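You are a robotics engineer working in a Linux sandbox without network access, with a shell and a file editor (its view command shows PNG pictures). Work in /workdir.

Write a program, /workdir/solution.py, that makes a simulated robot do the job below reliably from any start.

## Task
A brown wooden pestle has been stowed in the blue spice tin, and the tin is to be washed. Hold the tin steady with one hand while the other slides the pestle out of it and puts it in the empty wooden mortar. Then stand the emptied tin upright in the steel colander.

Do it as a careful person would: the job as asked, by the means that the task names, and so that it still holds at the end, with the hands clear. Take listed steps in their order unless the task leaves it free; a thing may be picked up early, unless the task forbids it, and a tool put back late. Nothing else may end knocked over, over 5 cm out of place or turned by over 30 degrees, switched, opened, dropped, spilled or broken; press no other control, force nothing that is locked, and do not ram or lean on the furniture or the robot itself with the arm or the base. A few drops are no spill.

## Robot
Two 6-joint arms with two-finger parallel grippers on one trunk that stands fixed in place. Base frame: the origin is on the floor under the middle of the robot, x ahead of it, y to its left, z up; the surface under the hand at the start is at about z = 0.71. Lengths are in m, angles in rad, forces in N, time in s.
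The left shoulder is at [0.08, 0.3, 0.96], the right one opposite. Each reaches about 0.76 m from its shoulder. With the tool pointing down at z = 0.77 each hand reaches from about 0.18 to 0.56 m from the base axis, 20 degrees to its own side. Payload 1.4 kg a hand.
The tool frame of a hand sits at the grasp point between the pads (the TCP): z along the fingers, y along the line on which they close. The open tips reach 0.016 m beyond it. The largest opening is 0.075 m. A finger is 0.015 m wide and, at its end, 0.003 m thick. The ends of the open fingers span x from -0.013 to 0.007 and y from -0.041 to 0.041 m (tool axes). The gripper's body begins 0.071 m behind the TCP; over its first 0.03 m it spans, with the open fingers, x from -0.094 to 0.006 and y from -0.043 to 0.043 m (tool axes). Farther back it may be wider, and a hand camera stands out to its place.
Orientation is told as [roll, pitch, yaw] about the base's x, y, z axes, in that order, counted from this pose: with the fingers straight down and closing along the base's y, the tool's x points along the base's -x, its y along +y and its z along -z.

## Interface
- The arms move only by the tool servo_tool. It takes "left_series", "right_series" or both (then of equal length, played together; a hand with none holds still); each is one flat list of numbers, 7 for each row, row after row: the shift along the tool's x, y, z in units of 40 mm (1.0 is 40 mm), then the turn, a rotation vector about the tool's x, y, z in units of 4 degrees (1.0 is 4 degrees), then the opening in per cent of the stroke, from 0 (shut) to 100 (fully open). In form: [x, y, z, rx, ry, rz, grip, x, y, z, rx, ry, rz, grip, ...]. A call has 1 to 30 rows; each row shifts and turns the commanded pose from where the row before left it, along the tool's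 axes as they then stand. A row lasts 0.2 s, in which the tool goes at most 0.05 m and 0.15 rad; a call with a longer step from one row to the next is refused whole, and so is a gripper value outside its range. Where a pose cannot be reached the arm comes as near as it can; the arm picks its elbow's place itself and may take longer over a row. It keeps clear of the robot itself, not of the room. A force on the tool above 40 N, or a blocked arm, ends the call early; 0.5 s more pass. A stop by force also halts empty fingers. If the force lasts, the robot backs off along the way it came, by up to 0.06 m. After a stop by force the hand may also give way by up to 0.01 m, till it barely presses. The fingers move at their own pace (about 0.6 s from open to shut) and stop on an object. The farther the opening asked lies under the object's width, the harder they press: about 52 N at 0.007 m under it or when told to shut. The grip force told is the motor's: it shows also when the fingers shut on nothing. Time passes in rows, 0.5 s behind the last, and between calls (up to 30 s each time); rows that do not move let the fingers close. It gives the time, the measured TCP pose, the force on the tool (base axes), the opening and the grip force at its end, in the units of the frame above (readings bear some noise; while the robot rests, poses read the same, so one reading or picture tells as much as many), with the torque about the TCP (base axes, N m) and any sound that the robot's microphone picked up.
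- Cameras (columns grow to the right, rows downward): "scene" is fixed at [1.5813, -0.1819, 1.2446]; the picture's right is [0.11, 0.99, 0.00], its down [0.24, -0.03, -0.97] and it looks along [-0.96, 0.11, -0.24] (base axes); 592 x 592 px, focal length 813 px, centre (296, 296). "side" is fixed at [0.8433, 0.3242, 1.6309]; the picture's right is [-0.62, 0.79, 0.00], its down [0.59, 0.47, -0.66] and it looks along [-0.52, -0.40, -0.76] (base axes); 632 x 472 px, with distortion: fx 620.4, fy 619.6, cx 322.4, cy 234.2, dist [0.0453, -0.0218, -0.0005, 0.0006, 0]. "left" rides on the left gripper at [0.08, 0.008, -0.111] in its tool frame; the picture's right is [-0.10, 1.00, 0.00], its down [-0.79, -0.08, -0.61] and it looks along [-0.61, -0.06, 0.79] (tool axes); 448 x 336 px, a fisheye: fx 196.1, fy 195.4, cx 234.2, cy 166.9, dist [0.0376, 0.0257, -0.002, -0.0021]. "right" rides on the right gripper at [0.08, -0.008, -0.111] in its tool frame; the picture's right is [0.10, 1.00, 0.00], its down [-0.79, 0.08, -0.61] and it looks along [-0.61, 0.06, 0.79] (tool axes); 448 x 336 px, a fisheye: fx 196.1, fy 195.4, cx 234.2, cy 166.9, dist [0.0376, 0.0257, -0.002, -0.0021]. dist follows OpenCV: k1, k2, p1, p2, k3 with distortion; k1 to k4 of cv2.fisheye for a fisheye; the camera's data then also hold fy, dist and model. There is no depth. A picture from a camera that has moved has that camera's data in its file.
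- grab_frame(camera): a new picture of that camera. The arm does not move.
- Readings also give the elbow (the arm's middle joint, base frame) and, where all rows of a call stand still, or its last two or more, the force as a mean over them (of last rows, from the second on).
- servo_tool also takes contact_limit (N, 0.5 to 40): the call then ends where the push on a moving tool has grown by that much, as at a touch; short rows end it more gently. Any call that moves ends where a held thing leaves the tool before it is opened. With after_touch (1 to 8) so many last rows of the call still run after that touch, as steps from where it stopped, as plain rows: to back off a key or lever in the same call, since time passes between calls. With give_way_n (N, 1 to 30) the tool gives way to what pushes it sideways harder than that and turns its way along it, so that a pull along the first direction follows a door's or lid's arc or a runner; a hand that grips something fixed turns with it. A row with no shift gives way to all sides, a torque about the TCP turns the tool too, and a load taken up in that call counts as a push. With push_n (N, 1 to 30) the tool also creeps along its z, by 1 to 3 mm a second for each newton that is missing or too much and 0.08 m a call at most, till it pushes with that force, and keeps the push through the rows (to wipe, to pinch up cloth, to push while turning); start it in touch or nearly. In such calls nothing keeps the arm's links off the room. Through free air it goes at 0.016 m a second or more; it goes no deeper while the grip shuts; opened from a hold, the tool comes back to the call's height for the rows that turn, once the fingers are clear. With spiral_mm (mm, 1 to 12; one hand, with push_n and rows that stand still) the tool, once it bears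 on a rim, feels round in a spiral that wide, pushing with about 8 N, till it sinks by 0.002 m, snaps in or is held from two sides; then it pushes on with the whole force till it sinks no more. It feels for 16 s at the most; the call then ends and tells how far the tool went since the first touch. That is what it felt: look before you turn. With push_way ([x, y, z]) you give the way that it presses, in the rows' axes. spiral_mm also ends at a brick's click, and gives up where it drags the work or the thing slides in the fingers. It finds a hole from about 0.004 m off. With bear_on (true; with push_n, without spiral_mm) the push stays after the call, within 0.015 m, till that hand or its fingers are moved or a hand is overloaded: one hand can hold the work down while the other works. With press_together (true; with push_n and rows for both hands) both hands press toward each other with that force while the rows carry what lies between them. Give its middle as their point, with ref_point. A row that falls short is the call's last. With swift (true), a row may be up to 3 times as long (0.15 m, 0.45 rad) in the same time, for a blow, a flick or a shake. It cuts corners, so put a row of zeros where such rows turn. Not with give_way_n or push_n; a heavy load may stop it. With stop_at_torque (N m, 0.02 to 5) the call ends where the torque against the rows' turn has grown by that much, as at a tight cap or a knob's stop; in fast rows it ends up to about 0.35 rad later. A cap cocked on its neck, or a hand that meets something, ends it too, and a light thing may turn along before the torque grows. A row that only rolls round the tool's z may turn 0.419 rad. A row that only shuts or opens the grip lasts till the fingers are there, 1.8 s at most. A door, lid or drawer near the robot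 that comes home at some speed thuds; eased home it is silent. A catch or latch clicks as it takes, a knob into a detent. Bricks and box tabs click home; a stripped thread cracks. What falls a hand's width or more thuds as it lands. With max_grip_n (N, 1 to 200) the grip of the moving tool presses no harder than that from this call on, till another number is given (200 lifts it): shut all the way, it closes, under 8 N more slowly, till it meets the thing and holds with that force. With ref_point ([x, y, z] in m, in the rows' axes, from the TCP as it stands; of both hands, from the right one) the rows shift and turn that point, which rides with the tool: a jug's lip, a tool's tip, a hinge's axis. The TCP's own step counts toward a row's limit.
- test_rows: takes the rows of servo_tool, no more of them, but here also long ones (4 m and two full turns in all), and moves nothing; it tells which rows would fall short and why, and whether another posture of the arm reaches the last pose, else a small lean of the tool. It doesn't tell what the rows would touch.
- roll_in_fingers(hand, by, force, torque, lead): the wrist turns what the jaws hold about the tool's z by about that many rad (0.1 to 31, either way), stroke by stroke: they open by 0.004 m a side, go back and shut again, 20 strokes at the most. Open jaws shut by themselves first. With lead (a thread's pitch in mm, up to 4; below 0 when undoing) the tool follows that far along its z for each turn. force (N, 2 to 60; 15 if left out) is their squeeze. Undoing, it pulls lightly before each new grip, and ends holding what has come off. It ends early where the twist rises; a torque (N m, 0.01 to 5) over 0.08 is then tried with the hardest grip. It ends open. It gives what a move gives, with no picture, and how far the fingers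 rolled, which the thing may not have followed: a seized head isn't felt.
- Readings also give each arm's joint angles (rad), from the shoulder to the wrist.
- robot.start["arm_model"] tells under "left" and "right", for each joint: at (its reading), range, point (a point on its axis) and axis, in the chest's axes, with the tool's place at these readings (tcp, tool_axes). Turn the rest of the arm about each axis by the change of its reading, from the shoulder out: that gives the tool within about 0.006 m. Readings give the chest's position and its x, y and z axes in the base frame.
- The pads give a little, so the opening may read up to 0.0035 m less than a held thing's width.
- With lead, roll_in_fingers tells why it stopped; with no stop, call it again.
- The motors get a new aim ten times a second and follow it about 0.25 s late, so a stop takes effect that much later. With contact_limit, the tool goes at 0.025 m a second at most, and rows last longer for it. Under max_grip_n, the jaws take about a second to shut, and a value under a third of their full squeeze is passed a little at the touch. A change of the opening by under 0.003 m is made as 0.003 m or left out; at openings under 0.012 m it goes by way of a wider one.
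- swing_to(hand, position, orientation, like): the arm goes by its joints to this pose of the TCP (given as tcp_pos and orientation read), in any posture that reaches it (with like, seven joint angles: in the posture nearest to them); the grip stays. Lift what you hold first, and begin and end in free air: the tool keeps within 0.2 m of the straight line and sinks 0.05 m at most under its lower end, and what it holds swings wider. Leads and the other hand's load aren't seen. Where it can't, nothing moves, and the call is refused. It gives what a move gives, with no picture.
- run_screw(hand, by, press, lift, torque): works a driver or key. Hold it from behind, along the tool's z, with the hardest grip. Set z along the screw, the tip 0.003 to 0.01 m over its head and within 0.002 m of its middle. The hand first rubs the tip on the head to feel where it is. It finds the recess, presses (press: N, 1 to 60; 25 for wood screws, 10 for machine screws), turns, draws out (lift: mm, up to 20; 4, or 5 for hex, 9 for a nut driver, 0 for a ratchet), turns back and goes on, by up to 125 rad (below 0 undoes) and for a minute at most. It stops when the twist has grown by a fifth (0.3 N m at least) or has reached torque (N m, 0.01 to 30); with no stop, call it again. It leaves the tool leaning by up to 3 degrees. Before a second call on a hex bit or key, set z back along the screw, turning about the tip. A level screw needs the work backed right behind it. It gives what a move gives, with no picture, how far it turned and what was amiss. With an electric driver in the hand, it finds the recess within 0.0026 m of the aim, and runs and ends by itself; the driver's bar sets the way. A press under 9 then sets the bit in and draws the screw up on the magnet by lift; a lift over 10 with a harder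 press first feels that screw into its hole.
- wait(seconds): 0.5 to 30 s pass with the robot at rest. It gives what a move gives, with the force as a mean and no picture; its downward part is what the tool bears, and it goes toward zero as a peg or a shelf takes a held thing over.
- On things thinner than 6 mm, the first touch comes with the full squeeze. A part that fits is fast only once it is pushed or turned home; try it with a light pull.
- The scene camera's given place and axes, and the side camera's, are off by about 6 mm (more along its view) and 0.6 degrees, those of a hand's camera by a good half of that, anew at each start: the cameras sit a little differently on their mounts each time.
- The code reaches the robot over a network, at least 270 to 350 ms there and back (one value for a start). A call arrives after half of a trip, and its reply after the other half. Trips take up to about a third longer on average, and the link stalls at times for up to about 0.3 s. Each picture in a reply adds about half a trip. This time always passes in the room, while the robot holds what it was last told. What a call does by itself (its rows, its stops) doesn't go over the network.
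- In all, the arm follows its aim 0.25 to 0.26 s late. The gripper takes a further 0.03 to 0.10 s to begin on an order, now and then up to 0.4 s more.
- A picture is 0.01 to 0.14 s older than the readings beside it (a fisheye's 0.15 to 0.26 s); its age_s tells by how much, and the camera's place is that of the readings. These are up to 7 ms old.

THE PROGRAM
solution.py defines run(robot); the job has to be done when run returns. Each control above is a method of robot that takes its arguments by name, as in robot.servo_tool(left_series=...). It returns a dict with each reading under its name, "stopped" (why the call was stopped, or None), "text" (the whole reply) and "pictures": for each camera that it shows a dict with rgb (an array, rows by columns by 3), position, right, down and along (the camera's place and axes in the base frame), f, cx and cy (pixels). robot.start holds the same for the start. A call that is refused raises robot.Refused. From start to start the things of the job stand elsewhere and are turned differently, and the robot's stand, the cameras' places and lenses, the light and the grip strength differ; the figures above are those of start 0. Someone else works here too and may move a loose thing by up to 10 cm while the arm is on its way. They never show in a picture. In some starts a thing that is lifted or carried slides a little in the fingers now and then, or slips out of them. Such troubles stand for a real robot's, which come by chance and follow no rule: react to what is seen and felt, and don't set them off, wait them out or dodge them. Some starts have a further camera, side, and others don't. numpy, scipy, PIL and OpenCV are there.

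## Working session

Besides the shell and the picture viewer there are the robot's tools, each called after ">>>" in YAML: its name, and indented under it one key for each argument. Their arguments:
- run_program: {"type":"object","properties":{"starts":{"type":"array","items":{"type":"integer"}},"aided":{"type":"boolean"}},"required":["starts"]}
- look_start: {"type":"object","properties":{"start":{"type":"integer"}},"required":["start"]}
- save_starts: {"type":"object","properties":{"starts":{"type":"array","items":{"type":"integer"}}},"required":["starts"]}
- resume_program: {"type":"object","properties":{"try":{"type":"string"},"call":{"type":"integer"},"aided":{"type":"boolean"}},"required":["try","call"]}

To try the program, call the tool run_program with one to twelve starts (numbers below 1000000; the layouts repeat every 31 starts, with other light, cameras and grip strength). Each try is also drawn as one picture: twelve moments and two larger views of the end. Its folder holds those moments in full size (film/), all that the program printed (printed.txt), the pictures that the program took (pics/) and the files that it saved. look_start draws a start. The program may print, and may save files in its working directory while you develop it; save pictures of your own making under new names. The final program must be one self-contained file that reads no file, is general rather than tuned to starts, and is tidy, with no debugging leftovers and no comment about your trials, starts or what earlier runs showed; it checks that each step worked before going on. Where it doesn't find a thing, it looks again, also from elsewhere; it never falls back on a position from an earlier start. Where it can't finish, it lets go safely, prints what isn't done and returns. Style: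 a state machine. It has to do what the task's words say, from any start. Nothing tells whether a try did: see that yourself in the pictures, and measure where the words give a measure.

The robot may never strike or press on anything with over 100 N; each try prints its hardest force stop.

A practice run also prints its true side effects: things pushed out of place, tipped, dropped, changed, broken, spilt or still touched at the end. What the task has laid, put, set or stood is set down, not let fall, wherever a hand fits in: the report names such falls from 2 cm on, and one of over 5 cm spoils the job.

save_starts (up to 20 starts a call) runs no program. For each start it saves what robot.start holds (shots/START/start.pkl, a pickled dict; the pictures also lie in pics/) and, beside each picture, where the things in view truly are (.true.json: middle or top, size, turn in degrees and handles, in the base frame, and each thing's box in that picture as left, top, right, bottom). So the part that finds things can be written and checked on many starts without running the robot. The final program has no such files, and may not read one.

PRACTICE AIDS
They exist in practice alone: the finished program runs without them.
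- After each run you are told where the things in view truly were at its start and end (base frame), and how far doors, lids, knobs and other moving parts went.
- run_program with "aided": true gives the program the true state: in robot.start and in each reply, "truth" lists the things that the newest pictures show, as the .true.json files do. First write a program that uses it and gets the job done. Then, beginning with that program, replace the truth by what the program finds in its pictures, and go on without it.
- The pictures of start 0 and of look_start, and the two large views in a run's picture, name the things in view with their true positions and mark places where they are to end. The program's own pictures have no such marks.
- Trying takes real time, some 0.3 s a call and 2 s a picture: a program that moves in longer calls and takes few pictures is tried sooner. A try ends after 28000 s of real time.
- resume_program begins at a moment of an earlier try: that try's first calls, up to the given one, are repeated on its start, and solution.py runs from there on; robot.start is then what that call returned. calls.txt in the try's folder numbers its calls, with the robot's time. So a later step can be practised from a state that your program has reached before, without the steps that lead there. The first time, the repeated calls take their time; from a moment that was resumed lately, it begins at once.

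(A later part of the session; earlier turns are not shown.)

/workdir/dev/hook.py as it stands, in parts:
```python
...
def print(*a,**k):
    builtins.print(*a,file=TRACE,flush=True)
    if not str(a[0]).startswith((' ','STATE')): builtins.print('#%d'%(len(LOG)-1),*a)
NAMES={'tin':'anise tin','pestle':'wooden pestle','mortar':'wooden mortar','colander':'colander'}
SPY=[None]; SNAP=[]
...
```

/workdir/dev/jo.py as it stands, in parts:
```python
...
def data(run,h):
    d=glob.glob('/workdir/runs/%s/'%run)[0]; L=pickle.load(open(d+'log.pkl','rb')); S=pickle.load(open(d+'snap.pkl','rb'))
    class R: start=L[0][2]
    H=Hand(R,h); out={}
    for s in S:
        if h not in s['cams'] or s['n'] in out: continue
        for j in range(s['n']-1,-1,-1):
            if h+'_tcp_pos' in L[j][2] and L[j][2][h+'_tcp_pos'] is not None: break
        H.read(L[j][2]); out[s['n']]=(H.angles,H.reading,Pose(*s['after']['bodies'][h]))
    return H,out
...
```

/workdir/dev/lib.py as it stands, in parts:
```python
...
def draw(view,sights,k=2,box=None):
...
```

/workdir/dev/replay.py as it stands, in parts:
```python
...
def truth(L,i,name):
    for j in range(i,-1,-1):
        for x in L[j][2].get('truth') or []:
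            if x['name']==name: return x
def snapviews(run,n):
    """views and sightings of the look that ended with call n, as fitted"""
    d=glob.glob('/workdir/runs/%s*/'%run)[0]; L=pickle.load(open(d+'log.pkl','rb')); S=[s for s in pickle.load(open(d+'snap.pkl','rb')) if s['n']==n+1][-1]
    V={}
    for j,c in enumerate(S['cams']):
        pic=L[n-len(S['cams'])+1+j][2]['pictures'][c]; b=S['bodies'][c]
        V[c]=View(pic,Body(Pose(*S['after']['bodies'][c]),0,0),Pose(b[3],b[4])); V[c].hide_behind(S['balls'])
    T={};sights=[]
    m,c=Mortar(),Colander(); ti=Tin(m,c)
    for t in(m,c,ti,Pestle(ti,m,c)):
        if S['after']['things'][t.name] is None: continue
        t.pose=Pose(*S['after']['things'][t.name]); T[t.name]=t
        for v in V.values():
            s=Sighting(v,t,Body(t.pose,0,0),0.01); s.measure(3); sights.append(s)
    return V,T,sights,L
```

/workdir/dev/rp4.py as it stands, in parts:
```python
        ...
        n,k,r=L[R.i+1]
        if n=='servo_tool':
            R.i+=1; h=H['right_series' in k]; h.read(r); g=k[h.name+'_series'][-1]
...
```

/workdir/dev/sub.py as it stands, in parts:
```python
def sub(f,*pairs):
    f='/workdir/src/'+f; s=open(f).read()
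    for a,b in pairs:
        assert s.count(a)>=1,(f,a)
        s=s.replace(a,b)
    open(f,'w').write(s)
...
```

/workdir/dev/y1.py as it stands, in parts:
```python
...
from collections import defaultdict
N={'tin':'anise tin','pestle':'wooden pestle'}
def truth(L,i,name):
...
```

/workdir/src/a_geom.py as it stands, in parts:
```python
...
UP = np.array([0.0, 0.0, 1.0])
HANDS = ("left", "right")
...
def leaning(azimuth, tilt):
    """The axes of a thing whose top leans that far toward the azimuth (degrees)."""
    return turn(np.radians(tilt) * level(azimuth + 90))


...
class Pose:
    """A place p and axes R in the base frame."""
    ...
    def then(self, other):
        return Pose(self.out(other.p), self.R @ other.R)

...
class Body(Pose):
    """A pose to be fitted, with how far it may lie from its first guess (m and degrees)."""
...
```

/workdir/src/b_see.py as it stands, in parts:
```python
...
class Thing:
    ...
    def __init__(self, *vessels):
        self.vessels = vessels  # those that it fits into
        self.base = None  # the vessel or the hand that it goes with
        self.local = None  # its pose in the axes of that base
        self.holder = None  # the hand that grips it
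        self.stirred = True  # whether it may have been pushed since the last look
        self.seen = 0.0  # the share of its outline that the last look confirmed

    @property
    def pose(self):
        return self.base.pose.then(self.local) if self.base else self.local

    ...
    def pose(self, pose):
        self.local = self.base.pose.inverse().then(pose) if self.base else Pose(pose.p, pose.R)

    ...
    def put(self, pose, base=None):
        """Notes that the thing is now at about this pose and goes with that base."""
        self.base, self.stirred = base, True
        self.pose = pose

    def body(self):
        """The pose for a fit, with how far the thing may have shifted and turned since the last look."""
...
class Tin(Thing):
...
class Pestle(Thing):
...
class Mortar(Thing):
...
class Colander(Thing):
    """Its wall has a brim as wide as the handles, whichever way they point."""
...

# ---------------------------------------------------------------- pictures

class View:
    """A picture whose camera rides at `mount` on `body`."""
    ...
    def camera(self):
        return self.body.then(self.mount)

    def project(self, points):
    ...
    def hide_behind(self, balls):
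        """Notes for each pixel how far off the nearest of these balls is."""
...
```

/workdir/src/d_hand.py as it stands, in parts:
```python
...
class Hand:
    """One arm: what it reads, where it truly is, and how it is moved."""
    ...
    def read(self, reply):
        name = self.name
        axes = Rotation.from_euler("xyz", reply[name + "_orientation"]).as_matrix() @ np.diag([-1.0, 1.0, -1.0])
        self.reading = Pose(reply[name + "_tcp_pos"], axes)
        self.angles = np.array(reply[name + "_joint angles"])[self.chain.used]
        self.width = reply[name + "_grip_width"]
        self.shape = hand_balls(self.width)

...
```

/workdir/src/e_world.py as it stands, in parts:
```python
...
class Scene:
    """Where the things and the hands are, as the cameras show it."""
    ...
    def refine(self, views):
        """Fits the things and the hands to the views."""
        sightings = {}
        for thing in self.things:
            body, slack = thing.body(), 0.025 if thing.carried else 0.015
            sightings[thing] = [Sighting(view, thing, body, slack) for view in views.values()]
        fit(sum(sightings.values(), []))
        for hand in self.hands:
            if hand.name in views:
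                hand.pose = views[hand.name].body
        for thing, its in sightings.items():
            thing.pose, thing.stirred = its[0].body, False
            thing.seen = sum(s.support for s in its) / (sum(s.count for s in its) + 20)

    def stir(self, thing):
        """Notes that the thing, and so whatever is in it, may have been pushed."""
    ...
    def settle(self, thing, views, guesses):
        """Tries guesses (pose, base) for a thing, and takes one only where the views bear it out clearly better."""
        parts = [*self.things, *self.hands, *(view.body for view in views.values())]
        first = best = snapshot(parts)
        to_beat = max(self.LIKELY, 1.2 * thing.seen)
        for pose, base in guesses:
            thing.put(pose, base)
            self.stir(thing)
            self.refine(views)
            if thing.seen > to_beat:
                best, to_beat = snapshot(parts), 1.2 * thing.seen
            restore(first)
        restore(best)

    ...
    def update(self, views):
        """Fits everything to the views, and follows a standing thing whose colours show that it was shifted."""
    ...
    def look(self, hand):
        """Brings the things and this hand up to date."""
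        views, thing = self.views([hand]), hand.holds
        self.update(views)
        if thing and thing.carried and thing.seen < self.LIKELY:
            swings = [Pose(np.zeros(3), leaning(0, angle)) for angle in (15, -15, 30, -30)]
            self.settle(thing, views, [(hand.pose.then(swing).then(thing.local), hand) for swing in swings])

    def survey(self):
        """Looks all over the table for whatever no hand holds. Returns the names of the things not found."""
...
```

```bash
cd /workdir/dev; cat > y2.py <<'EOF'
import pickle,numpy as np
D=pickle.load(open('y1_0.pkl','rb'))+pickle.load(open('y1_1.pkl','rb'))
for run,n,name,rows in sorted(D):
    R=[(e,t,sum(p[0] for p in per),sum(p[1] for p in per),b) for e,t,per,b in rows]
    good=[r for r in R if r[0]<0.02 and r[1]<12]; bad=[r for r in R if r[0]>0.035 or r[1]>20]
    f=lambda r:'%3d/%3d=%.2f'%(r[2],r[3],r[2]/(r[3]+20))
    g=max(good,key=lambda r:r[2],default=None)
    if not bad: continue
    b1=max(bad,key=lambda r:r[2]); b2=max(bad,key=lambda r:r[2]/(r[3]+20))
    print(run,n,name,'good',f(g) if g else '      -     ',g and g[4],'| bad maxsup',f(b1),b1[4],'maxshare',f(b2),b2[4])
EOF
python y2.py
```

```text
012_start16 55 pestle good 149/170=0.79 0.1680001671926649 | bad maxsup  21/224=0.09 0.182857770644694 maxshare  21/224=0.09 0.182857770644694
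012_start5 118 tin good 257/400=0.61 -1.0 | bad maxsup  61/380=0.15 -1.0 maxshare  61/380=0.15 -1.0
012_start8 173 tin good 107/293=0.34 -1.0 | bad maxsup  84/245=0.32 -1.0 maxshare  84/245=0.32 -1.0
013_start18 88 pestle good 122/270=0.42 mortar | bad maxsup   7/108=0.06 tin maxshare   7/108=0.06 tin
013_start29 91 pestle good       -      None | bad maxsup  71/322=0.21 None maxshare  71/322=0.21 None
013_start7 104 pestle good 125/202=0.56 mortar | bad maxsup  64/274=0.22 None maxshare  64/274=0.22 None
014_start1 122 tin good 273/356=0.73 None | bad maxsup  61/382=0.15 None maxshare  61/382=0.15 None
014_start10 115 pestle good 113/250=0.42 mortar | bad maxsup   8/127=0.05 tin maxshare   8/127=0.05 tin
014_start14 73 pestle good       -      None | bad maxsup  83/418=0.19 mortar maxshare  81/404=0.19 mortar
014_start14 125 pestle good       -      None | bad maxsup  73/434=0.16 mortar maxshare  72/355=0.19 mortar
014_start15 69 pestle good 200/257=0.72 None | bad maxsup  49/225=0.20 mortar maxshare  49/225=0.20 mortar
014_start19 66 pestle good       -      None | bad maxsup  44/341=0.12 mortar maxshare  44/341=0.12 mortar
014_start2 128 tin good       -      None | bad maxsup  80/352=0.22 colander maxshare  80/352=0.22 colander
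014_start6 159 tin good  42/182=0.21 left | bad maxsup   7/128=0.05 left maxshare   7/128=0.05 left
014_start6 163 tin good  37/181=0.19 left | bad maxsup  13/114=0.10 left maxshare  13/114=0.10 left
014_start6 167 tin good  25/172=0.13 left | bad maxsup   6/102=0.05 left maxshare   6/102=0.05 left
015_start12 121 tin good       -      None | bad maxsup  61/307=0.19 None maxshare  61/307=0.19 None
015_start16 123 pestle good       -      None | bad maxsup  25/284=0.08 mortar maxshare  25/284=0.08 mortar
015_start16 129 pestle good       -      None | bad maxsup  31/270=0.11 None maxshare  31/270=0.11 None
015_start16 135 pestle good       -      None | bad maxsup  43/472=0.09 None maxshare  43/472=0.09 None
015_start16 141 pestle good       -      None | bad maxsup  25/285=0.08 mortar maxshare  25/285=0.08 mortar
015_start18 18 pestle good  57/102=0.47 tin | bad maxsup   0/129=0.00 tin maxshare   0/129=0.00 tin
015_start18 18 tin good 159/268=0.55 None | bad maxsup  53/299=0.17 None maxshare  53/299=0.17 None
015_start18 112 tin good       -      None | bad maxsup  54/219=0.23 None maxshare  54/219=0.23 None
015_start2 129 tin good       -      None | bad maxsup  67/342=0.19 None maxshare  67/342=0.19 None
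015_start20 124 tin good       -      None | bad maxsup  66/317=0.20 None maxshare  66/317=0.20 None
015_start22 97 pestle good 245/468=0.50 None | bad maxsup  29/268=0.10 mortar maxshare  29/268=0.10 mortar
015_start25 94 tin good 195/300=0.61 None | bad maxsup  38/300=0.12 None maxshare  38/300=0.12 None
015_start25 113 tin good  33/148=0.20 left | bad maxsup   7/180=0.04 left maxshare   7/180=0.04 left
015_start25 187 tin good 159/211=0.69 colander | bad maxsup  28/112=0.22 None maxshare  28/112=0.22 None
015_start26 95 tin good 201/288=0.65 None | bad maxsup  36/262=0.13 None maxshare  36/262=0.13 None
015_start26 122 tin good       -      None | bad maxsup  12/165=0.07 right maxshare  12/165=0.07 right
015_start26 125 tin good       -      None | bad maxsup  11/166=0.06 right maxshare  11/166=0.06 right
015_start28 68 pestle good  72/124=0.50 mortar | bad maxsup  21/116=0.16 None maxshare  21/116=0.16 None
015_start7 88 pestle good  76/203=0.34 mortar | bad maxsup  80/218=0.34 None maxshare  80/218=0.34 None
015_start7 99 pestle good 151/260=0.54 mortar | bad maxsup  79/303=0.25 None maxshare  79/303=0.25 None
015_start7 167 tin good       -      None | bad maxsup  58/318=0.17 None maxshare  58/318=0.17 None
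016_start102 84 pestle good  77/228=0.31 mortar | bad maxsup  40/383=0.10 None maxshare  40/383=0.10 None
016_start104 83 pestle good       -      None | bad maxsup  99/187=0.48 None maxshare  99/187=0.48 None
016_start104 94 pestle good 157/267=0.55 mortar | bad maxsup 108/302=0.34 None maxshare 108/302=0.34 None
016_start11 83 pestle good       -      None | bad maxsup  26/188=0.13 None maxshare  26/188=0.13 None
016_start5 137 tin good 209/291=0.68 colander | bad maxsup 102/387=0.25 None maxshare 102/387=0.25 None
018_start203 80 pestle good  80/138=0.51 mortar | bad maxsup  68/208=0.30 mortar maxshare  68/208=0.30 mortar
018_start203 157 tin good  58/283=0.19 colander | bad maxsup  33/250=0.12 colander maxshare  33/250=0.12 colander
018_start203 165 tin good  74/213=0.32 colander | bad maxsup  40/209=0.18 colander maxshare  40/209=0.18 colander
018_start203 171 tin good  96/312=0.29 colander | bad maxsup  34/253=0.13 colander maxshare  34/253=0.13 colander
018_start203 175 tin good  93/312=0.28 colander | bad maxsup  33/254=0.12 colander maxshare  33/254=0.12 colander
018_start203 179 tin good  93/312=0.28 colander | bad maxsup  31/248=0.12 colander maxshare  31/248=0.12 colander
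018_start203 183 tin good  91/312=0.28 colander | bad maxsup  33/250=0.12 colander maxshare  33/250=0.12 colander
018_start204 85 pestle good 110/282=0.36 mortar | bad maxsup  43/164=0.24 None maxshare  43/164=0.24 None
018_start204 137 pestle good 112/266=0.39 mortar | bad maxsup  64/309=0.20 None maxshare  64/309=0.20 None
018_start211 84 pestle good  84/109=0.65 tin | bad maxsup  56/286=0.18 None maxshare  56/286=0.18 None
019_start1 61 pestle good  47/ 78=0.48 tin | bad maxsup  40/172=0.21 None maxshare  40/141=0.25 None
019_start5 61 pestle good  55/ 86=0.53 tin | bad maxsup  48/219=0.20 None maxshare  48/219=0.20 None
019_start5 116 pestle good  80/188=0.39 mortar | bad maxsup  32/302=0.10 None maxshare  32/276=0.11 mortar
019_start5 176 tin good 231/327=0.67 colander | bad maxsup 122/304=0.38 colander maxshare 122/304=0.38 colander
019_start5 223 tin good       -      None | bad maxsup  14/164=0.08 right maxshare  14/164=0.08 right
019_start5 227 tin good       -      None | bad maxsup   5/175=0.03 right maxshare   5/175=0.03 right
019_start5 231 tin good       -      None | bad maxsup   2/143=0.01 right maxshare   2/143=0.01 right
019_start8 88 pestle good  65/204=0.29 mortar | bad maxsup  90/138=0.57 None maxshare  90/138=0.57 None
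019_start8 96 pestle good 123/268=0.43 mortar | bad maxsup 110/251=0.41 None maxshare 110/251=0.41 None
019_start8 100 pestle good 120/268=0.42 mortar | bad maxsup  95/247=0.36 None maxshare  95/247=0.36 None
019_start8 104 pestle good 123/268=0.43 mortar | bad maxsup 109/250=0.41 None maxshare 109/250=0.41 None
019_start8 108 pestle good 123/268=0.43 mortar | bad maxsup  95/247=0.36 None maxshare  95/247=0.36 None
```

```bash
cd /workdir/dev; cat > y2.py <<'EOF'
import pickle,numpy as np
D=pickle.load(open('y1_0.pkl','rb'))+pickle.load(open('y1_1.pkl','rb'))
def share(per): return sum(p[0] for p in per)/(sum(p[1] for p in per)+20)
def rest(per):
    per=sorted(per)[:-1]; return sum(p[0] for p in per)/(sum(p[1] for p in per)+20)
def capped(per):
    per=sorted(per); s=[p[0] for p in per]; return (sum(s[:-1])+min(s[-1],2*sum(s[:-1])))/(sum(p[1] for p in per)+20)
for run,n,name,rows in sorted(D):
    good=[r for r in rows if r[0]<0.02 and r[1]<12]; bad=[r for r in rows if r[0]>0.035 or r[1]>20]
    f=lambda r:'%.2f %.2f %.2f %-8s %s'%(share(r[2]),rest(r[2]),capped(r[2]),r[3],' '.join('%d/%d'%p for p in r[2]))
    g=max(good,key=lambda r:share(r[2]),default=None)
    if not bad: continue
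    b=max(bad,key=lambda r:share(r[2]))
    if share(b[2])<0.19 and (not g or rest(g[2])>0.25): continue
    print(run[:3],run[9:],n,name[:3],'G',(f(g) if g else '-').ljust(52),'| B',f(b))
EOF
python y2.py
```

```text
012 8 173 tin G 0.34 0.20 0.34 -1.0     59/74 14/88 1/59 31/72       | B 0.32 0.12 0.27 -1.0     60/74 1/65 1/57 20/49
013 29 91 pes G -                                                    | B 0.21 0.00 0.00 None     71/137 0/75 0/0 0/110
013 7 104 pes G 0.56 0.51 0.56 mortar   44/66 32/66 0/0 47/70        | B 0.22 0.00 0.00 None     64/137 0/137 0/0 0/0
014 14 73 pes G -                                                    | B 0.19 0.10 0.19 mortar   29/118 49/117 1/57 0/112
014 14 125 pes G -                                                    | B 0.19 0.03 0.06 mortar   1/111 65/114 5/84 0/46
014 15 69 pes G 0.72 0.68 0.72 None     52/60 41/59 0/0 106/138      | B 0.20 0.01 0.02 mortar   0/0 1/109 0/0 48/116
014 2 128 tin G -                                                    | B 0.22 0.08 0.18 colander 1/100 57/100 8/87 12/65
014 6 159 tin G 0.21 0.08 0.15 left     10/10 32/72 0/100            | B 0.05 0.00 0.00 left     0/26 7/40 0/62
014 6 163 tin G 0.19 0.07 0.13 left     9/9 28/72 0/100              | B 0.10 0.07 0.10 left     6/8 7/44 0/62
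014 6 167 tin G 0.13 0.00 0.00 left     0/0 25/72 0/100              | B 0.05 0.00 0.00 left     0/2 6/41 0/59
015 18 112 tin G -                                                    | B 0.23 0.16 0.23 None     10/100 18/59 25/60
015 20 124 tin G -                                                    | B 0.20 0.16 0.20 None     0/100 28/100 18/63 19/54
015 25 113 tin G 0.20 0.13 0.20 left     17/48 16/100                 | B 0.04 0.00 0.00 left     7/80 0/100
015 25 187 tin G 0.69 0.55 0.69 colander 31/53 86/100 41/58           | B 0.22 0.00 0.00 None     28/100 0/0 0/12
015 7 88 pes G 0.34 0.29 0.34 mortar   32/71 23/59 0/0 20/73        | B 0.34 0.00 0.00 None     80/137 0/81 0/0 0/0
015 7 99 pes G 0.54 0.51 0.54 mortar   38/63 36/66 41/65 35/66      | B 0.25 0.00 0.00 None     79/137 0/138 0/28 0/0
016 104 83 pes G -                                                    | B 0.48 0.00 0.00 None     99/137 0/0 0/0 0/50
016 104 94 pes G 0.55 0.47 0.55 mortar   43/67 31/66 53/66 29/68      | B 0.34 0.00 0.00 None     108/138 0/0 0/115 0/49
016 5 137 tin G 0.68 0.64 0.68 colander 40/50 48/81 75/100 45/60     | B 0.25 0.23 0.25 None     26/87 22/100 23/100 31/100
018 203 80 pes G 0.51 0.38 0.51 mortar   0/0 32/67 0/0 48/71          | B 0.30 0.12 0.22 mortar   0/0 51/83 0/42 16/83
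018 203 157 tin G 0.19 0.07 0.16 colander 3/46 13/100 0/62 41/75       | B 0.12 0.08 0.12 colander 5/42 10/100 0/52 17/56
018 203 165 tin G 0.32 0.22 0.32 colander 33/47 28/100 12/66 0/0       | B 0.18 0.08 0.18 colander 24/38 16/98 0/68 0/5
018 203 171 tin G 0.29 0.22 0.29 colander 34/47 27/100 8/100 26/65     | B 0.13 0.09 0.13 colander 6/42 12/100 0/53 16/58
018 203 175 tin G 0.28 0.21 0.28 colander 33/47 27/100 7/100 25/65     | B 0.12 0.09 0.12 colander 7/42 11/100 0/54 14/58
018 203 179 tin G 0.28 0.21 0.28 colander 35/47 26/100 6/100 26/65     | B 0.12 0.08 0.12 colander 5/42 11/99 0/51 15/56
018 203 183 tin G 0.28 0.20 0.28 colander 34/47 27/100 5/100 24/65     | B 0.12 0.09 0.12 colander 6/42 12/100 0/52 14/56
018 204 85 pes G 0.36 0.29 0.36 mortar   9/71 35/71 23/70 42/70       | B 0.24 0.14 0.24 None     0/0 25/55 18/54 0/55
018 204 137 pes G 0.39 0.27 0.39 mortar   7/68 31/67 21/69 52/62       | B 0.20 0.14 0.20 None     26/58 17/88 6/80 13/83
019 1 61 pes G 0.48 0.25 0.43 tin      14/35 33/43 0/0 0/0          | B 0.25 0.19 0.25 None     17/68 22/69 0/0 0/4
019 5 61 pes G 0.53 0.24 0.43 tin      15/43 40/42 0/1 0/0          | B 0.20 0.03 0.06 None     5/88 43/92 0/5 0/34
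019 5 116 pes G 0.39 0.24 0.39 mortar   48/73 4/72 0/0 28/43         | B 0.11 0.05 0.10 mortar   0/79 8/80 1/37 22/80
019 5 176 tin G 0.67 0.64 0.67 colander 42/60 65/100 49/67 74/100    | B 0.38 0.23 0.38 colander 3/51 32/91 65/77 20/85
019 8 88 pes G 0.29 0.25 0.29 mortar   26/68 17/67 0/0 21/69        | B 0.57 0.00 0.00 None     90/138 0/0 0/0 0/0
019 8 96 pes G 0.43 0.35 0.43 mortar   36/67 18/66 47/66 21/69      | B 0.41 0.00 0.00 None     110/138 0/0 0/113 0/0
019 8 100 pes G 0.42 0.34 0.42 mortar   36/67 18/66 45/66 20/69      | B 0.36 0.00 0.00 None     95/138 0/0 0/109 0/0
019 8 104 pes G 0.43 0.34 0.43 mortar   36/67 18/66 47/66 20/69      | B 0.41 0.00 0.00 None     109/138 0/0 0/112 0/0
019 8 108 pes G 0.43 0.34 0.43 mortar   36/67 19/66 47/66 20/69      | B 0.36 0.00 0.00 None     95/138 0/0 0/109 0/0
```

```bash
cd /workdir; cp -r src src_v3; cat dev/sub.py; cat > /tmp/e1.py <<'EOF'
import sys; sys.path.insert(0,'/workdir/dev')
from sub import *
sub('src/b_see.py','''        self.seen = 0.0  # the share of its outline that the last look confirmed
''','''        self.seen = 0.0  # the share of its outline that the last look confirmed
        self.witnesses = 0  # how many cameras had a part in that
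''')
sub('src/e_world.py','''            thing.seen = sum(s.support for s in its) / (sum(s.count for s in its) + 20)
''','''            thing.seen = sum(s.support for s in its) / (sum(s.count for s in its) + 20)
            thing.witnesses = sum(s.support > 8 for s in its)
''')
sub('src/e_world.py','''        """Tries guesses (pose, base) for a thing, and takes one only where the views bear it out clearly better."""
''','''        """Tries guesses (pose, base) for a thing, and takes one only where the views bear it out clearly better.
        One camera alone cannot tell how far off a loose thing is."""
''')
sub('src/e_world.py','''            if thing.seen > to_beat:
''','''            if thing.seen > to_beat and (thing.witnesses > 1 or thing.carried):
''')
sub('src/e_world.py','''        """Brings the things and this hand up to date."""
        views, thing = self.views([hand]), hand.holds
        self.update(views)
        if thing and thing.carried and thing.seen < self.LIKELY:
            swings = [Pose(np.zeros(3), leaning(0, angle)) for angle in (15, -15, 30, -30)]
            self.settle(thing, views, [(hand.pose.then(swing).then(thing.local), hand) for swing in swings])
''','''        """Brings the things and this hand up to date, also where its load has slid or swung in the fingers."""
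        views, thing = self.views([hand]), hand.holds
        self.update(views)
        if thing and thing.carried:
            self.settle(thing, views, [(thing.pose.then(Pose(slid * UP)), hand) for slid in (-0.03, -0.06)])
            if thing.seen < self.LIKELY:
                swings = [Pose(np.zeros(3), leaning(0, angle)) for angle in (15, -15, 30, -30)]
                self.settle(thing, views, [(hand.pose.then(swing).then(thing.local), hand) for swing in swings])
''')
EOF
python /tmp/e1.py; cat > dev/at.py <<'EOF'
# the scene as it was believed just before the look that ended with call n
from replay import *
NAMES={'tin':'anise tin','pestle':'wooden pestle','mortar':'wooden mortar','colander':'colander'}
_C={}
def load(run):
    if run not in _C:
        _C.clear(); d='/workdir/runs/%s/'%run; _C[run]=pickle.load(open(d+'log.pkl','rb')),pickle.load(open(d+'snap.pkl','rb'))
    return _C[run]
class Rob:
    pass
def at(run,n,drop=()):
    L,SN=load(run); S=[s for s in SN if s['n']==n+1][0]
    R=Rob(); R.start=L[0][2]; H=[Hand(R,h) for h in HANDS]
    sc=Scene.__new__(Scene); sc.robot,sc.hands=R,H; sc.mortar,sc.colander=Mortar(),Colander(); sc.tin=Tin(sc.mortar,sc.colander); sc.pestle=Pestle(sc.tin,sc.mortar,sc.colander); sc.things=sc.mortar,sc.colander,sc.tin,sc.pestle
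    last=[r for k,a,r in L[:n+1] if k in('servo_tool','start')][-1]
    for h in H:
        h.read(last)
        if h.name in S['bodies']: h.pose=Pose(*S['bodies'][h.name][:2])
    by={x.name:x for x in (*H,*sc.things)}
    for t in sc.things:
        p,st,b=S['things'][t.name]; t.put(Pose(*p),by.get(b)); t.stirred=st
        if b in HANDS: t.holder=by[b]; by[b].holds=t; by[b].opening=0.
    def views(hands=None):
        V={}
        for j,c in enumerate(S['cams']):
            if c in drop: continue
            b=S['bodies'][c]; body=Body(Pose(b[0],b[1]),0,0); body.spread=b[2]
            V[c]=View(L[n-len(S['cams'])+1+j][2]['pictures'][c],body,Pose(b[3],b[4])); V[c].hide_behind(S['balls'])
        return V
    sc.views=views; sc.fixed={}; sc.cams=S['cams']
    return sc,L
def err(sc,L,n,name):
    t=getattr(sc,name); tr=truth(L,n,NAMES[name]); return '%s %.2f w%d e%s t%.0f/%d %s'%(name,t.seen,t.witnesses,np.round(1000*(t.middle-tr['centre'])).astype(int).tolist(),t.pose.tilt,tr['tilt'],t.base and t.base.name)
EOF
cd dev; cat > y3.py <<'EOF'
from at import *
for drop in ((),('side',)):
    for n in (148,152,156):
        sc,L=at('019_start5',n,drop); t=time.time(); sc.look(sc.hands[0]); print(n,drop,err(sc,L,n,'tin'),round(time.time()-t,1))
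    for run,n,name in (('019_start8',88,'pestle'),('019_start5',116,'pestle'),('018_start203',157,'tin'),('018_start203',80,'pestle'),('016_start104',83,'pestle'),('015_start7',88,'pestle'),('019_start5',176,'tin')):
        sc,L=at(run,n,drop); t=time.time(); m=sc.survey(); print(run,n,drop,m,err(sc,L,n,name),round(time.time()-t,1))
EOF
python y3.py
```

```text
def sub(f,*pairs):
    f='/workdir/src/'+f; s=open(f).read()
    for a,b in pairs:
        assert s.count(a)>=1,(f,a)
        s=s.replace(a,b)
    open(f,'w').write(s)
def between(f,a,b,new):
    f='/workdir/src/'+f; s=open(f).read(); i=s.index(a); j=s.index(b,i) if b else len(s)
    open(f,'w').write(s[:i]+new+s[j:])Traceback (most recent call last):
  File "/tmp/e1.py", line 3, in <module>
    sub('src/b_see.py','''        self.seen = 0.0  # the share of its outline that the last look confirmed
    ~~~^^^^^^^^^^^^^^^^^^^^^^^^^^^^^^^^^^^^^^^^^^^^^^^^^^^^^^^^^^^^^^^^^^^^^^^^^^^^^^^^^^^^^^^^^^^^^^^^^^^
    ''','''        self.seen = 0.0  # the share of its outline that the last look confirmed
    ^^^^^^^^^^^^^^^^^^^^^^^^^^^^^^^^^^^^^^^^^^^^^^^^^^^^^^^^^^^^^^^^^^^^^^^^^^^^^^^^^^^^^^^
            self.witnesses = 0  # how many cameras had a part in that
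            ^^^^^^^^^^^^^^^^^^^^^^^^^^^^^^^^^^^^^^^^^^^^^^^^^^^^^^^^^
    ''')
    ^^^^
  File "/workdir/dev/sub.py", line 2, in sub
    f='/workdir/src/'+f; s=open(f).read()
                           ~~~~^^^
FileNotFoundError: [Errno 2] No such file or directory: '/workdir/src/src/b_see.py'
Traceback (most recent call last):
  File "/workdir/dev/y3.py", line 4, in <module>
    sc,L=at('019_start5',n,drop); t=time.time(); sc.look(sc.hands[0]); print(n,drop,err(sc,L,n,'tin'),round(time.time()-t,1))
                                                                                    ~~~^^^^^^^^^^^^^^
  File "/workdir/dev/at.py", line 33, in err
    t=getattr(sc,name); tr=truth(L,n,NAMES[name]); return '%s %.2f w%d e%s t%.0f/%d %s'%(name,t.seen,t.witnesses,np.round(1000*(t.middle-tr['centre'])).astype(int).tolist(),t.pose.tilt,tr['tilt'],t.base and t.base.name)
                                                                                                     ^^^^^^^^^^^
AttributeError: 'Tin' object has no attribute 'witnesses'
```

```bash
cd /workdir; sed -i "s#^from sub import \*#import sub as _s\ndef sub(f,a,b): _s.sub(f[4:],(a,b))#" /tmp/e1.py; python /tmp/e1.py; cd dev; python y3.py
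```

```text
148 () tin 0.68 w3 e[2, -4, -10] t6/5 left 1.1
152 () tin 0.67 w3 e[3, -4, -9] t0/0 left 1.0
156 () tin 0.72 w3 e[3, -5, -9] t1/1 left 0.9
019_start8 88 () [] pestle 0.29 w3 e[6, -5, 1] t52/49 mortar 14.2
019_start5 116 () [] pestle 0.33 w2 e[12, -6, 0] t47/50 mortar 14.8
018_start203 157 () ['tin'] tin 0.06 w1 e[-10, 1, 69] t0/36 None 11.9
018_start203 80 () [] pestle 0.57 w2 e[-4, 6, 0] t52/50 mortar 14.6
016_start104 83 () [] pestle 0.49 w3 e[-2, 4, 0] t51/50 mortar 13.8
015_start7 88 () [] pestle 0.40 w3 e[-17, 9, 10] t44/50 mortar 0.7
019_start5 176 () [] tin 0.66 w4 e[6, -2, -3] t47/48 colander 11.7
148 ('side',) tin 0.72 w2 e[3, -5, -11] t6/5 left 0.4
152 ('side',) tin 0.75 w2 e[3, -4, -10] t1/0 left 0.4
156 ('side',) tin 0.80 w2 e[3, -4, -9] t2/1 left 0.4
019_start8 88 ('side',) [] pestle 0.37 w2 e[0, 1, 1] t52/49 mortar 8.7
019_start5 116 ('side',) [] pestle 0.61 w2 e[4, 0, -4] t49/50 mortar 0.5
018_start203 157 ('side',) [] tin 0.24 w2 e[10, 29, -17] t145/36 colander 8.6
018_start203 80 ('side',) [] pestle 0.26 w2 e[74, 19, -96] t94/50 None 8.5
016_start104 83 ('side',) [] pestle 0.51 w2 e[-3, 6, 1] t51/50 mortar 7.9
015_start7 88 ('side',) [] pestle 0.62 w2 e[10, 6, 1] t52/50 mortar 7.2
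019_start5 176 ('side',) [] tin 0.70 w3 e[9, 0, -5] t46/48 colander 8.8
```

```bash
cd /workdir/dev; cat > y4.py <<'EOF'
from at import *
import lib
run,n,name,drop=sys.argv[1],int(sys.argv[2]),sys.argv[3],sys.argv[4:]
sc,L=at(run,n,drop); ims=[]
_fit=fit
def fit_(S):
    global LAST
    _fit(S); LAST=S
lib.fit=fit_
_r=Scene.refine
def refine(self,views):
    t=getattr(self,name); b=err(self,L,n,name); _r(self,views); print(b,'->',err(self,L,n,name),[(round(s.support),s.count) for s in LAST if s.shape is t])
    row=[]
    for v in views.values():
        im=draw(v,[s for s in LAST if s.shape is t],3); p=v.project(np.array(truth(L,n,NAMES[name])['centre'])); w=int(min(150,0.14*v.focal/np.linalg.norm(v.camera.p-t.middle)))
        im=np.pad(im,((900,900),(900,900),(0,0))); x,y=(np.clip(p,-100,700)*3+900).astype(int); c=im[y-3*w:y+3*w,x-3*w:x+3*w]
        row.append(cv2.resize(c,(300,300),interpolation=cv2.INTER_AREA) if c.size else np.zeros((300,300,3),np.uint8))
    ims.append((t.seen,np.hstack(row)))
Scene.refine=refine
sc.survey() if len([c for c in sc.cams if c in HANDS])==2 else sc.look([h for h in sc.hands if h.name in sc.cams][0])
print(err(sc,L,n,name))
cv2.imwrite('m1.png',np.vstack([im for s,im in sorted(ims,key=lambda x:-x[0])[:2]]))
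EOF
python y4.py 019_start5 152 tin; cp m1.png m2.png; python y4.py 018_start203 157 tin
```

```text
tin 0.00 w0 e[2, -4, 56] t0/0 left -> tin 0.37 w3 e[3, -4, 57] t0/0 left [(33, 70), (29, 76), (28, 74)]
tin 0.37 w3 e[3, -4, 27] t0/0 left -> tin 0.67 w3 e[3, -4, -9] t0/0 left [(73, 82), (64, 100), (47, 71)]
tin 0.37 w3 e[3, -4, -3] t0/0 left -> tin 0.71 w3 e[3, -4, -10] t1/0 left [(71, 82), (63, 100), (59, 71)]
tin 0.67 w3 e[3, -4, -9] t0/0 left
tin 0.00 w0 e[47, -34, 69] t0/36 None -> tin 0.06 w1 e[-10, 0, 69] t0/36 None [(4, 81), (7, 100), (0, 98), (13, 87)]
tin 0.06 w1 e[-10, 0, 69] t0/36 None -> tin 0.06 w1 e[-10, 1, 69] t0/36 None [(4, 81), (6, 100), (0, 94), (12, 86)]
tin 0.06 w1 e[-16, 17, -5] t0/36 colander -> tin 0.12 w2 e[-19, 15, -6] t7/36 colander [(7, 42), (11, 100), (0, 51), (14, 56)]
tin 0.06 w1 e[-9, 21, 1] t35/36 colander -> tin 0.19 w2 e[-7, 18, 3] t32/36 colander [(3, 46), (12, 100), (0, 61), (43, 75)]
tin 0.06 w1 e[-14, 1, -10] t55/36 colander -> tin 0.08 w1 e[-11, 5, -16] t60/36 colander [(0, 47), (6, 100), (0, 63), (17, 58)]
tin 0.06 w1 e[-12, 13, -30] t75/36 colander -> tin 0.06 w1 e[-12, 18, -31] t76/36 colander [(2, 54), (2, 95), (0, 67), (13, 49)]
tin 0.06 w1 e[-14, 19, -27] t0/36 None -> tin 0.09 w1 e[-27, 24, -27] t0/36 None [(3, 29), (4, 98), (0, 36), (14, 71)]
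tin 0.06 w1 e[-108, 10, -71] t90/36 None -> tin 0.09 w1 e[-109, 4, -73] t91/36 None [(0, 56), (24, 100), (0, 29), (0, 52)]
tin 0.06 w1 e[-10, 1, 69] t0/36 None
```

View /workdir/dev/m2.png

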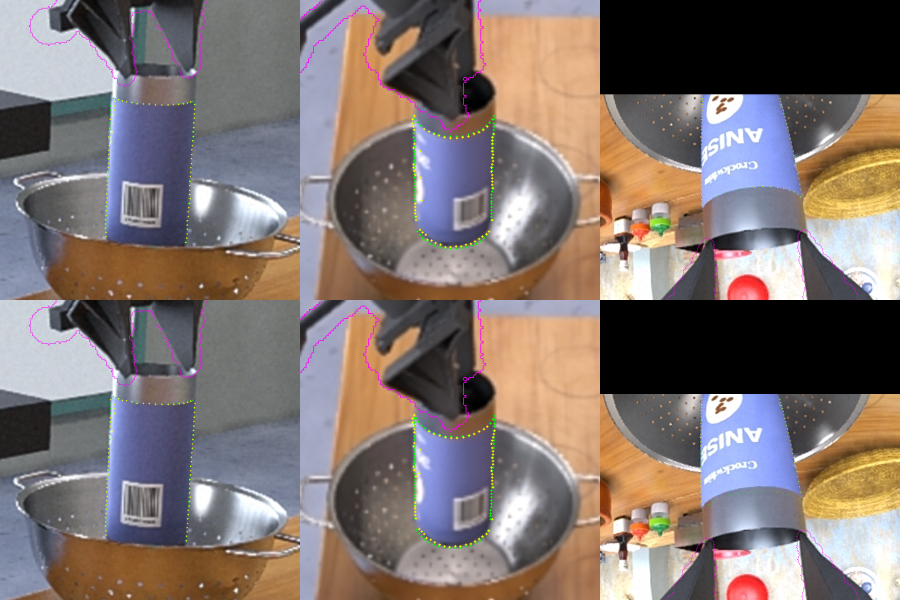

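View /workdir/dev/m1.png

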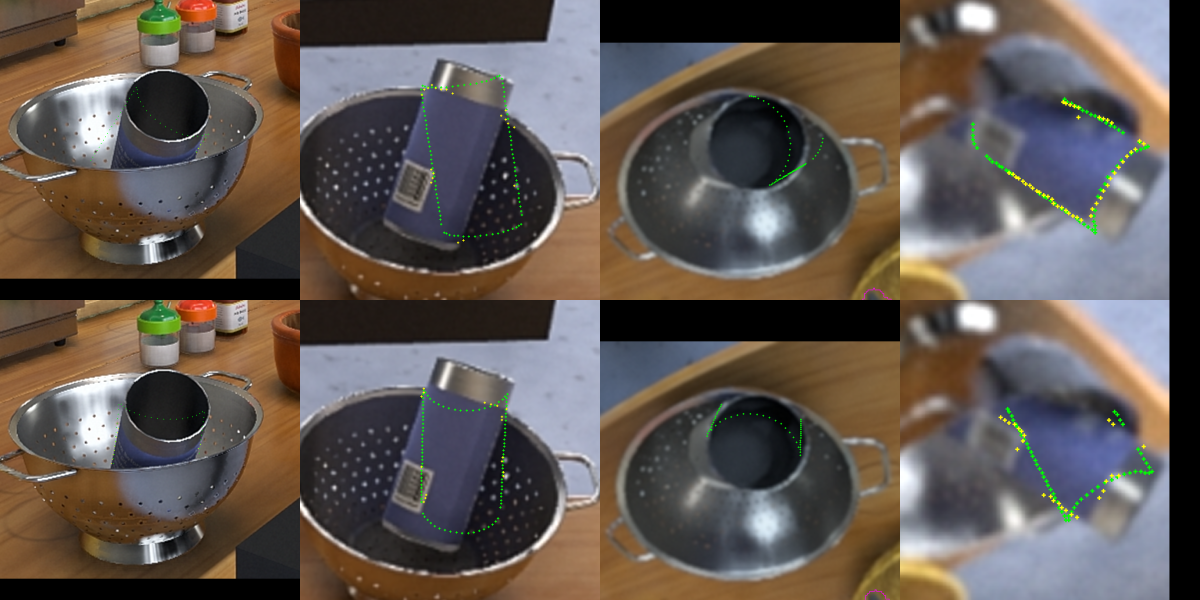

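```bash
cd /workdir; for d in runs/019_* runs/016_start1*; do echo $d $(sed -n '/STATE place_tin/,/STATE survey/p' $d/trace.txt | grep -o "tin [0-9.]* e[^|]*ih[^|]*" | sed -n '1p;3p' | tr '\n' ';'); done; python - <<'EOF'
import pickle
L=pickle.load(open('/workdir/runs/019_start5/log.pkl','rb'))
for i in range(139,157):
    t=[x for x in L[i][2].get('truth') or [] if x['name']=='anise tin']
    print(i,L[i][0],L[i][1].get('camera'),L[i][2].get('left_tcp_pos'),t and {k:v for k,v in t[0].items() if k in('centre','size','tilt')})
EOF
```

```text
runs/019_start1 tin 0.75 e[1, 0, -3] t6/5 ih[-3, 1, 129] ;tin 0.77 e[4, -2, -10] t0/1 ih[-4, 1, 130] ;
runs/019_start10 tin 0.76 e[2, -3, -1] t2/1 ih[0, 0, 110] ;tin 0.75 e[1, -3, -1] t1/1 ih[0, 0, 109] ;
runs/019_start16 tin 0.78 e[1, -5, -4] t3/2 ih[-3, 2, 136] ;tin 0.82 e[0, -6, -9] t1/1 ih[-4, 3, 136] ;
runs/019_start203 tin 0.69 e[0, -1, -2] t1/1 ih[-1, 0, 111] ;tin 0.61 e[0, -1, -8] t2/1 ih[-1, 0, 112] ;
runs/019_start21 tin 0.69 e[-7, -1, -3] t3/3 ih[0, 0, 117] ;tin 0.69 e[-8, -2, -2] t1/0 ih[0, 0, 116] ;
runs/019_start211 tin 0.65 e[3, 0, -2] t1/1 ih[-3, 2, 109] ;tin 0.59 e[3, 0, 0] t1/0 ih[-3, 2, 108] ;
runs/019_start5 tin 0.36 e[1, 2, 56] t6/5 ih[-3, 0, 106] ;tin 0.40 e[2, -5, 58] t1/1 ih[-3, 0, 105] ;
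runs/019_start8 tin 0.74 e[-2, -6, -4] t3/3 ih[-1, 0, 147] ;tin 0.73 e[-4, -7, -5] t0/1 ih[-1, 0, 147] ;
runs/016_start102 tin 0.76 e[9, 1, -2] t1/1 ih[-2, 1, 142] ;tin 0.78 e[9, 1, -2] t0/2 ih[-2, 1, 142] ;
runs/016_start103 tin 0.58 e[0, 0, -1] t2/1 ih[-2, 1, 132] ;tin 0.59 e[1, 0, -1] t0/1 ih[-2, 1, 132] ;
runs/016_start104 tin 0.57 e[0, -2, -1] t3/3 ih[0, 0, 131] ;tin 0.57 e[0, -2, -1] t0/1 ih[-1, 1, 132] ;
runs/016_start107 tin 0.68 e[2, 0, -1] t1/2 ih[-1, 3, 112] ;tin 0.66 e[2, -1, -1] t1/1 ih[-1, 3, 118] ;
runs/016_start108 tin 0.65 e[0, 3, -1] t7/7 ih[2, -5, 109] ;tin 0.70 e[2, 1, -2] t1/0 ih[2, -3, 110] ;
runs/016_start11 tin 0.71 e[-7, -3, -4] t1/1 ih[-1, 1, 113] ;tin 0.69 e[-8, -5, -2] t0/1 ih[-1, 1, 113] ;
runs/016_start110 tin 0.80 e[-4, 3, -6] t1/3 ih[2, -1, 114] ;tin 0.82 e[-5, 2, -6] t1/3 ih[1, -1, 113] ;
runs/016_start19 tin 0.60 e[2, -6, -3] t3/3 ih[1, -1, 111] ;tin 0.69 e[3, -7, -7] t0/1 ih[0, 0, 115] ;
139 grab_frame left None {'centre': [0.631, -0.003, 0.79], 'size': [0.072, 0.072, 0.16], 'tilt': 0}
140 servo_tool None [0.6236, -0.0024, 0.8634] {'centre': [0.624, 0.002, 0.809], 'size': [0.072, 0.072, 0.16], 'tilt': 3}
141 grab_frame scene None {'centre': [0.624, 0.002, 0.809], 'size': [0.072, 0.072, 0.16], 'tilt': 3}
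142 grab_frame side None {'centre': [0.624, 0.002, 0.809], 'size': [0.072, 0.072, 0.16], 'tilt': 2}
143 grab_frame left None {'centre': [0.624, 0.002, 0.809], 'size': [0.072, 0.072, 0.16], 'tilt': 2}
144 servo_tool None [0.4847, 0.23, 1.0295] {'centre': [0.489, 0.223, 0.932], 'size': [0.072, 0.072, 0.16], 'tilt': 5}
145 servo_tool None [0.4843, 0.2294, 0.9895] {'centre': [0.489, 0.223, 0.892], 'size': [0.072, 0.072, 0.16], 'tilt': 5}
146 grab_frame scene None {'centre': [0.489, 0.223, 0.892], 'size': [0.072, 0.072, 0.16], 'tilt': 5}
147 grab_frame side None {'centre': [0.489, 0.223, 0.892], 'size': [0.072, 0.072, 0.16], 'tilt': 5}
148 grab_frame left None {'centre': [0.489, 0.223, 0.892], 'size': [0.072, 0.072, 0.16], 'tilt': 5}
149 servo_tool None [0.4855, 0.2284, 0.9778] {'centre': [0.488, 0.231, 0.88], 'size': [0.072, 0.072, 0.16], 'tilt': 0}
150 grab_frame scene None {'centre': [0.488, 0.231, 0.88], 'size': [0.072, 0.072, 0.16], 'tilt': 0}
151 grab_frame side None {'centre': [0.488, 0.231, 0.88], 'size': [0.072, 0.072, 0.16], 'tilt': 0}
152 grab_frame left None {'centre': [0.488, 0.231, 0.88], 'size': [0.072, 0.072, 0.16], 'tilt': 0}
153 servo_tool None [0.4889, 0.2277, 0.915] {'centre': [0.492, 0.231, 0.817], 'size': [0.072, 0.072, 0.16], 'tilt': 1}
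154 grab_frame scene None {'centre': [0.492, 0.231, 0.817], 'size': [0.072, 0.072, 0.16], 'tilt': 1}
155 grab_frame side None {'centre': [0.492, 0.231, 0.817], 'size': [0.072, 0.072, 0.16], 'tilt': 1}
156 grab_frame left None {'centre': [0.492, 0.231, 0.817], 'size': [0.072, 0.072, 0.16], 'tilt': 1}
```

```bash
cd /workdir/dev; cat > y5.py <<'EOF'
# benchmark of surveys after something fell or was put down
from at import *
if len(sys.argv)>2: exec(open(sys.argv[2]).read())
CASES=[('013_start29',91,'pestle'),('013_start7',104,'pestle'),('014_start1',122,'tin'),('014_start14',73,'pestle'),('014_start15',69,'pestle'),('014_start19',66,'pestle'),('014_start2',128,'tin'),
('015_start12',121,'tin'),('015_start18',112,'tin'),('015_start2',129,'tin'),('015_start20',124,'tin'),('015_start22',97,'pestle'),('015_start25',94,'tin'),('015_start25',187,'tin'),('015_start7',88,'pestle'),('015_start7',167,'tin'),
('016_start104',83,'pestle'),('016_start11',83,'pestle'),('016_start5',137,'tin'),('018_start203',80,'pestle'),('018_start203',157,'tin'),('018_start203',171,'tin'),('018_start204',85,'pestle'),('018_start211',84,'pestle'),('019_start1',61,'pestle'),('019_start5',61,'pestle'),('019_start5',116,'pestle'),('019_start5',176,'tin'),('019_start8',88,'pestle')]
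for run,n,name in CASES[int(sys.argv[1])::2]:
    o=[]
    for drop in ((),('side',)):
        sc,L=at(run,n,drop)
        if drop and 'side' not in sc.cams: continue
        t=time.time(); m=sc.survey(); o.append((err(sc,L,n,name)[len(name):]+' %.0fs'%(time.time()-t)).ljust(52))
    print(run[:3],run[9:],n,name[:3],*o,flush=True)
EOF
(OMP_NUM_THREADS=1 timeout 570 python y5.py 0 >s1.txt 2>&1 &  OMP_NUM_THREADS=1 timeout 570 python y5.py 1 >s2.txt 2>&1; wait); sort s1.txt s2.txt
```

```text
013 29 91 pes  0.41 w4 e[3, -5, 2] t51/49 mortar 11s                0.37 w3 e[-15, -22, 8] t46/49 mortar 1s            
013 7 104 pes  0.53 w3 e[17, 6, 2] t53/50 mortar 11s                0.49 w2 e[23, 1, 1] t52/50 mortar 8s               
014 1 122 tin  0.73 w4 e[0, -3, -3] t89/91 None 9s                  0.75 w3 e[2, -4, -1] t89/91 None 8s                
014 14 73 pes  0.01 w0 e[430, 1250, 1103] t25/91 None 12s           0.02 w0 e[431, 1249, 1103] t25/91 None 9s          
014 15 69 pes  0.73 w3 e[-3, 4, 0] t89/91 None 11s                  0.80 w2 e[3, -4, -3] t90/91 None 8s                
014 19 66 pes  0.03 w1 e[600, 418, 923] t35/91 None 11s             0.05 w1 e[606, 424, 923] t36/91 None 9s            
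014 2 128 tin  0.65 w4 e[-7, 7, -3] t90/91 None 10s                 0.65 w3 e[-6, 7, -3] t90/91 None 6s                
015 12 121 tin  0.57 w4 e[-8, 1, -3] t89/91 None 8s                  0.56 w3 e[-6, -1, -2] t90/91 None 6s               
015 18 112 tin  0.51 w3 e[-5, -1, -3] t92/91 None 6s               
015 2 129 tin  0.67 w4 e[-8, 9, -2] t91/91 None 8s                  0.66 w3 e[-6, 7, -2] t93/91 None 6s                
015 20 124 tin  0.64 w4 e[-6, 1, -1] t89/91 None 8s                  0.70 w3 e[-5, 0, -1] t89/91 None 6s                
015 22 97 pes  0.47 w4 e[-1, 2, -1] t89/91 None 10s                 0.48 w3 e[5, 0, -2] t90/91 None 7s                 
015 25 187 tin  0.55 w3 e[-4, -1, 0] t3/0 colander 8s              
015 25 94 tin  0.58 w3 e[1, -4, -1] t90/91 None 6s                
015 7 167 tin  0.63 w4 e[-3, 3, -4] t90/91 None 10s                 0.63 w3 e[-1, 3, -2] t90/91 None 8s                
015 7 88 pes  0.40 w3 e[-17, 9, 10] t44/50 mortar 1s               0.62 w2 e[10, 6, 1] t52/50 mortar 7s               
016 104 83 pes  0.49 w3 e[-2, 4, 0] t51/50 mortar 10s                0.51 w2 e[-3, 6, 1] t51/50 mortar 9s               
016 11 83 pes  0.26 w2 e[-26, 4, 3] t52/50 mortar 13s               0.34 w2 e[-26, 4, 3] t52/50 mortar 11s             
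016 5 137 tin  0.52 w4 e[3, -7, 0] t2/0 colander 12s                0.57 w3 e[3, -6, 0] t3/0 colander 9s               
018 203 157 tin  0.06 w1 e[-10, 1, 69] t0/36 None 12s                 0.24 w2 e[10, 29, -17] t145/36 colander 8s         
018 203 171 tin  0.29 w4 e[-5, 0, -3] t37/36 colander 10s             0.30 w3 e[-4, -1, -4] t37/36 colander 7s           
018 203 80 pes  0.57 w2 e[-4, 6, 0] t52/50 mortar 11s                0.26 w2 e[74, 19, -96] t94/50 None 8s              
018 204 85 pes  0.39 w4 e[-1, -12, 6] t46/49 mortar 1s               0.46 w3 e[-22, 8, 2] t53/49 mortar 10s             
018 211 84 pes  0.60 w3 e[-5, -2, 0] t2/7 tin 11s                    0.52 w2 e[-8, -4, 0] t2/7 tin 9s                   
019 1 61 pes  0.46 w2 e[4, -5, 0] t4/0 tin 11s                     0.07 w1 e[47, -27, 51] t3/0 None 8s                
019 5 116 pes  0.33 w2 e[12, -6, 0] t47/50 mortar 10s               0.61 w2 e[4, 0, -4] t49/50 mortar 1s               
019 5 176 tin  0.66 w4 e[6, -2, -3] t47/48 colander 10s             0.70 w3 e[9, 0, -5] t46/48 colander 8s             
019 5 61 pes  0.52 w2 e[6, 0, 0] t4/7 tin 12s                      0.03 w0 e[-10, -18, 77] t7/7 None 8s               
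019 8 88 pes  0.29 w3 e[6, -5, 1] t52/49 mortar 12s                0.37 w2 e[0, 1, 1] t52/49 mortar 8s                
```

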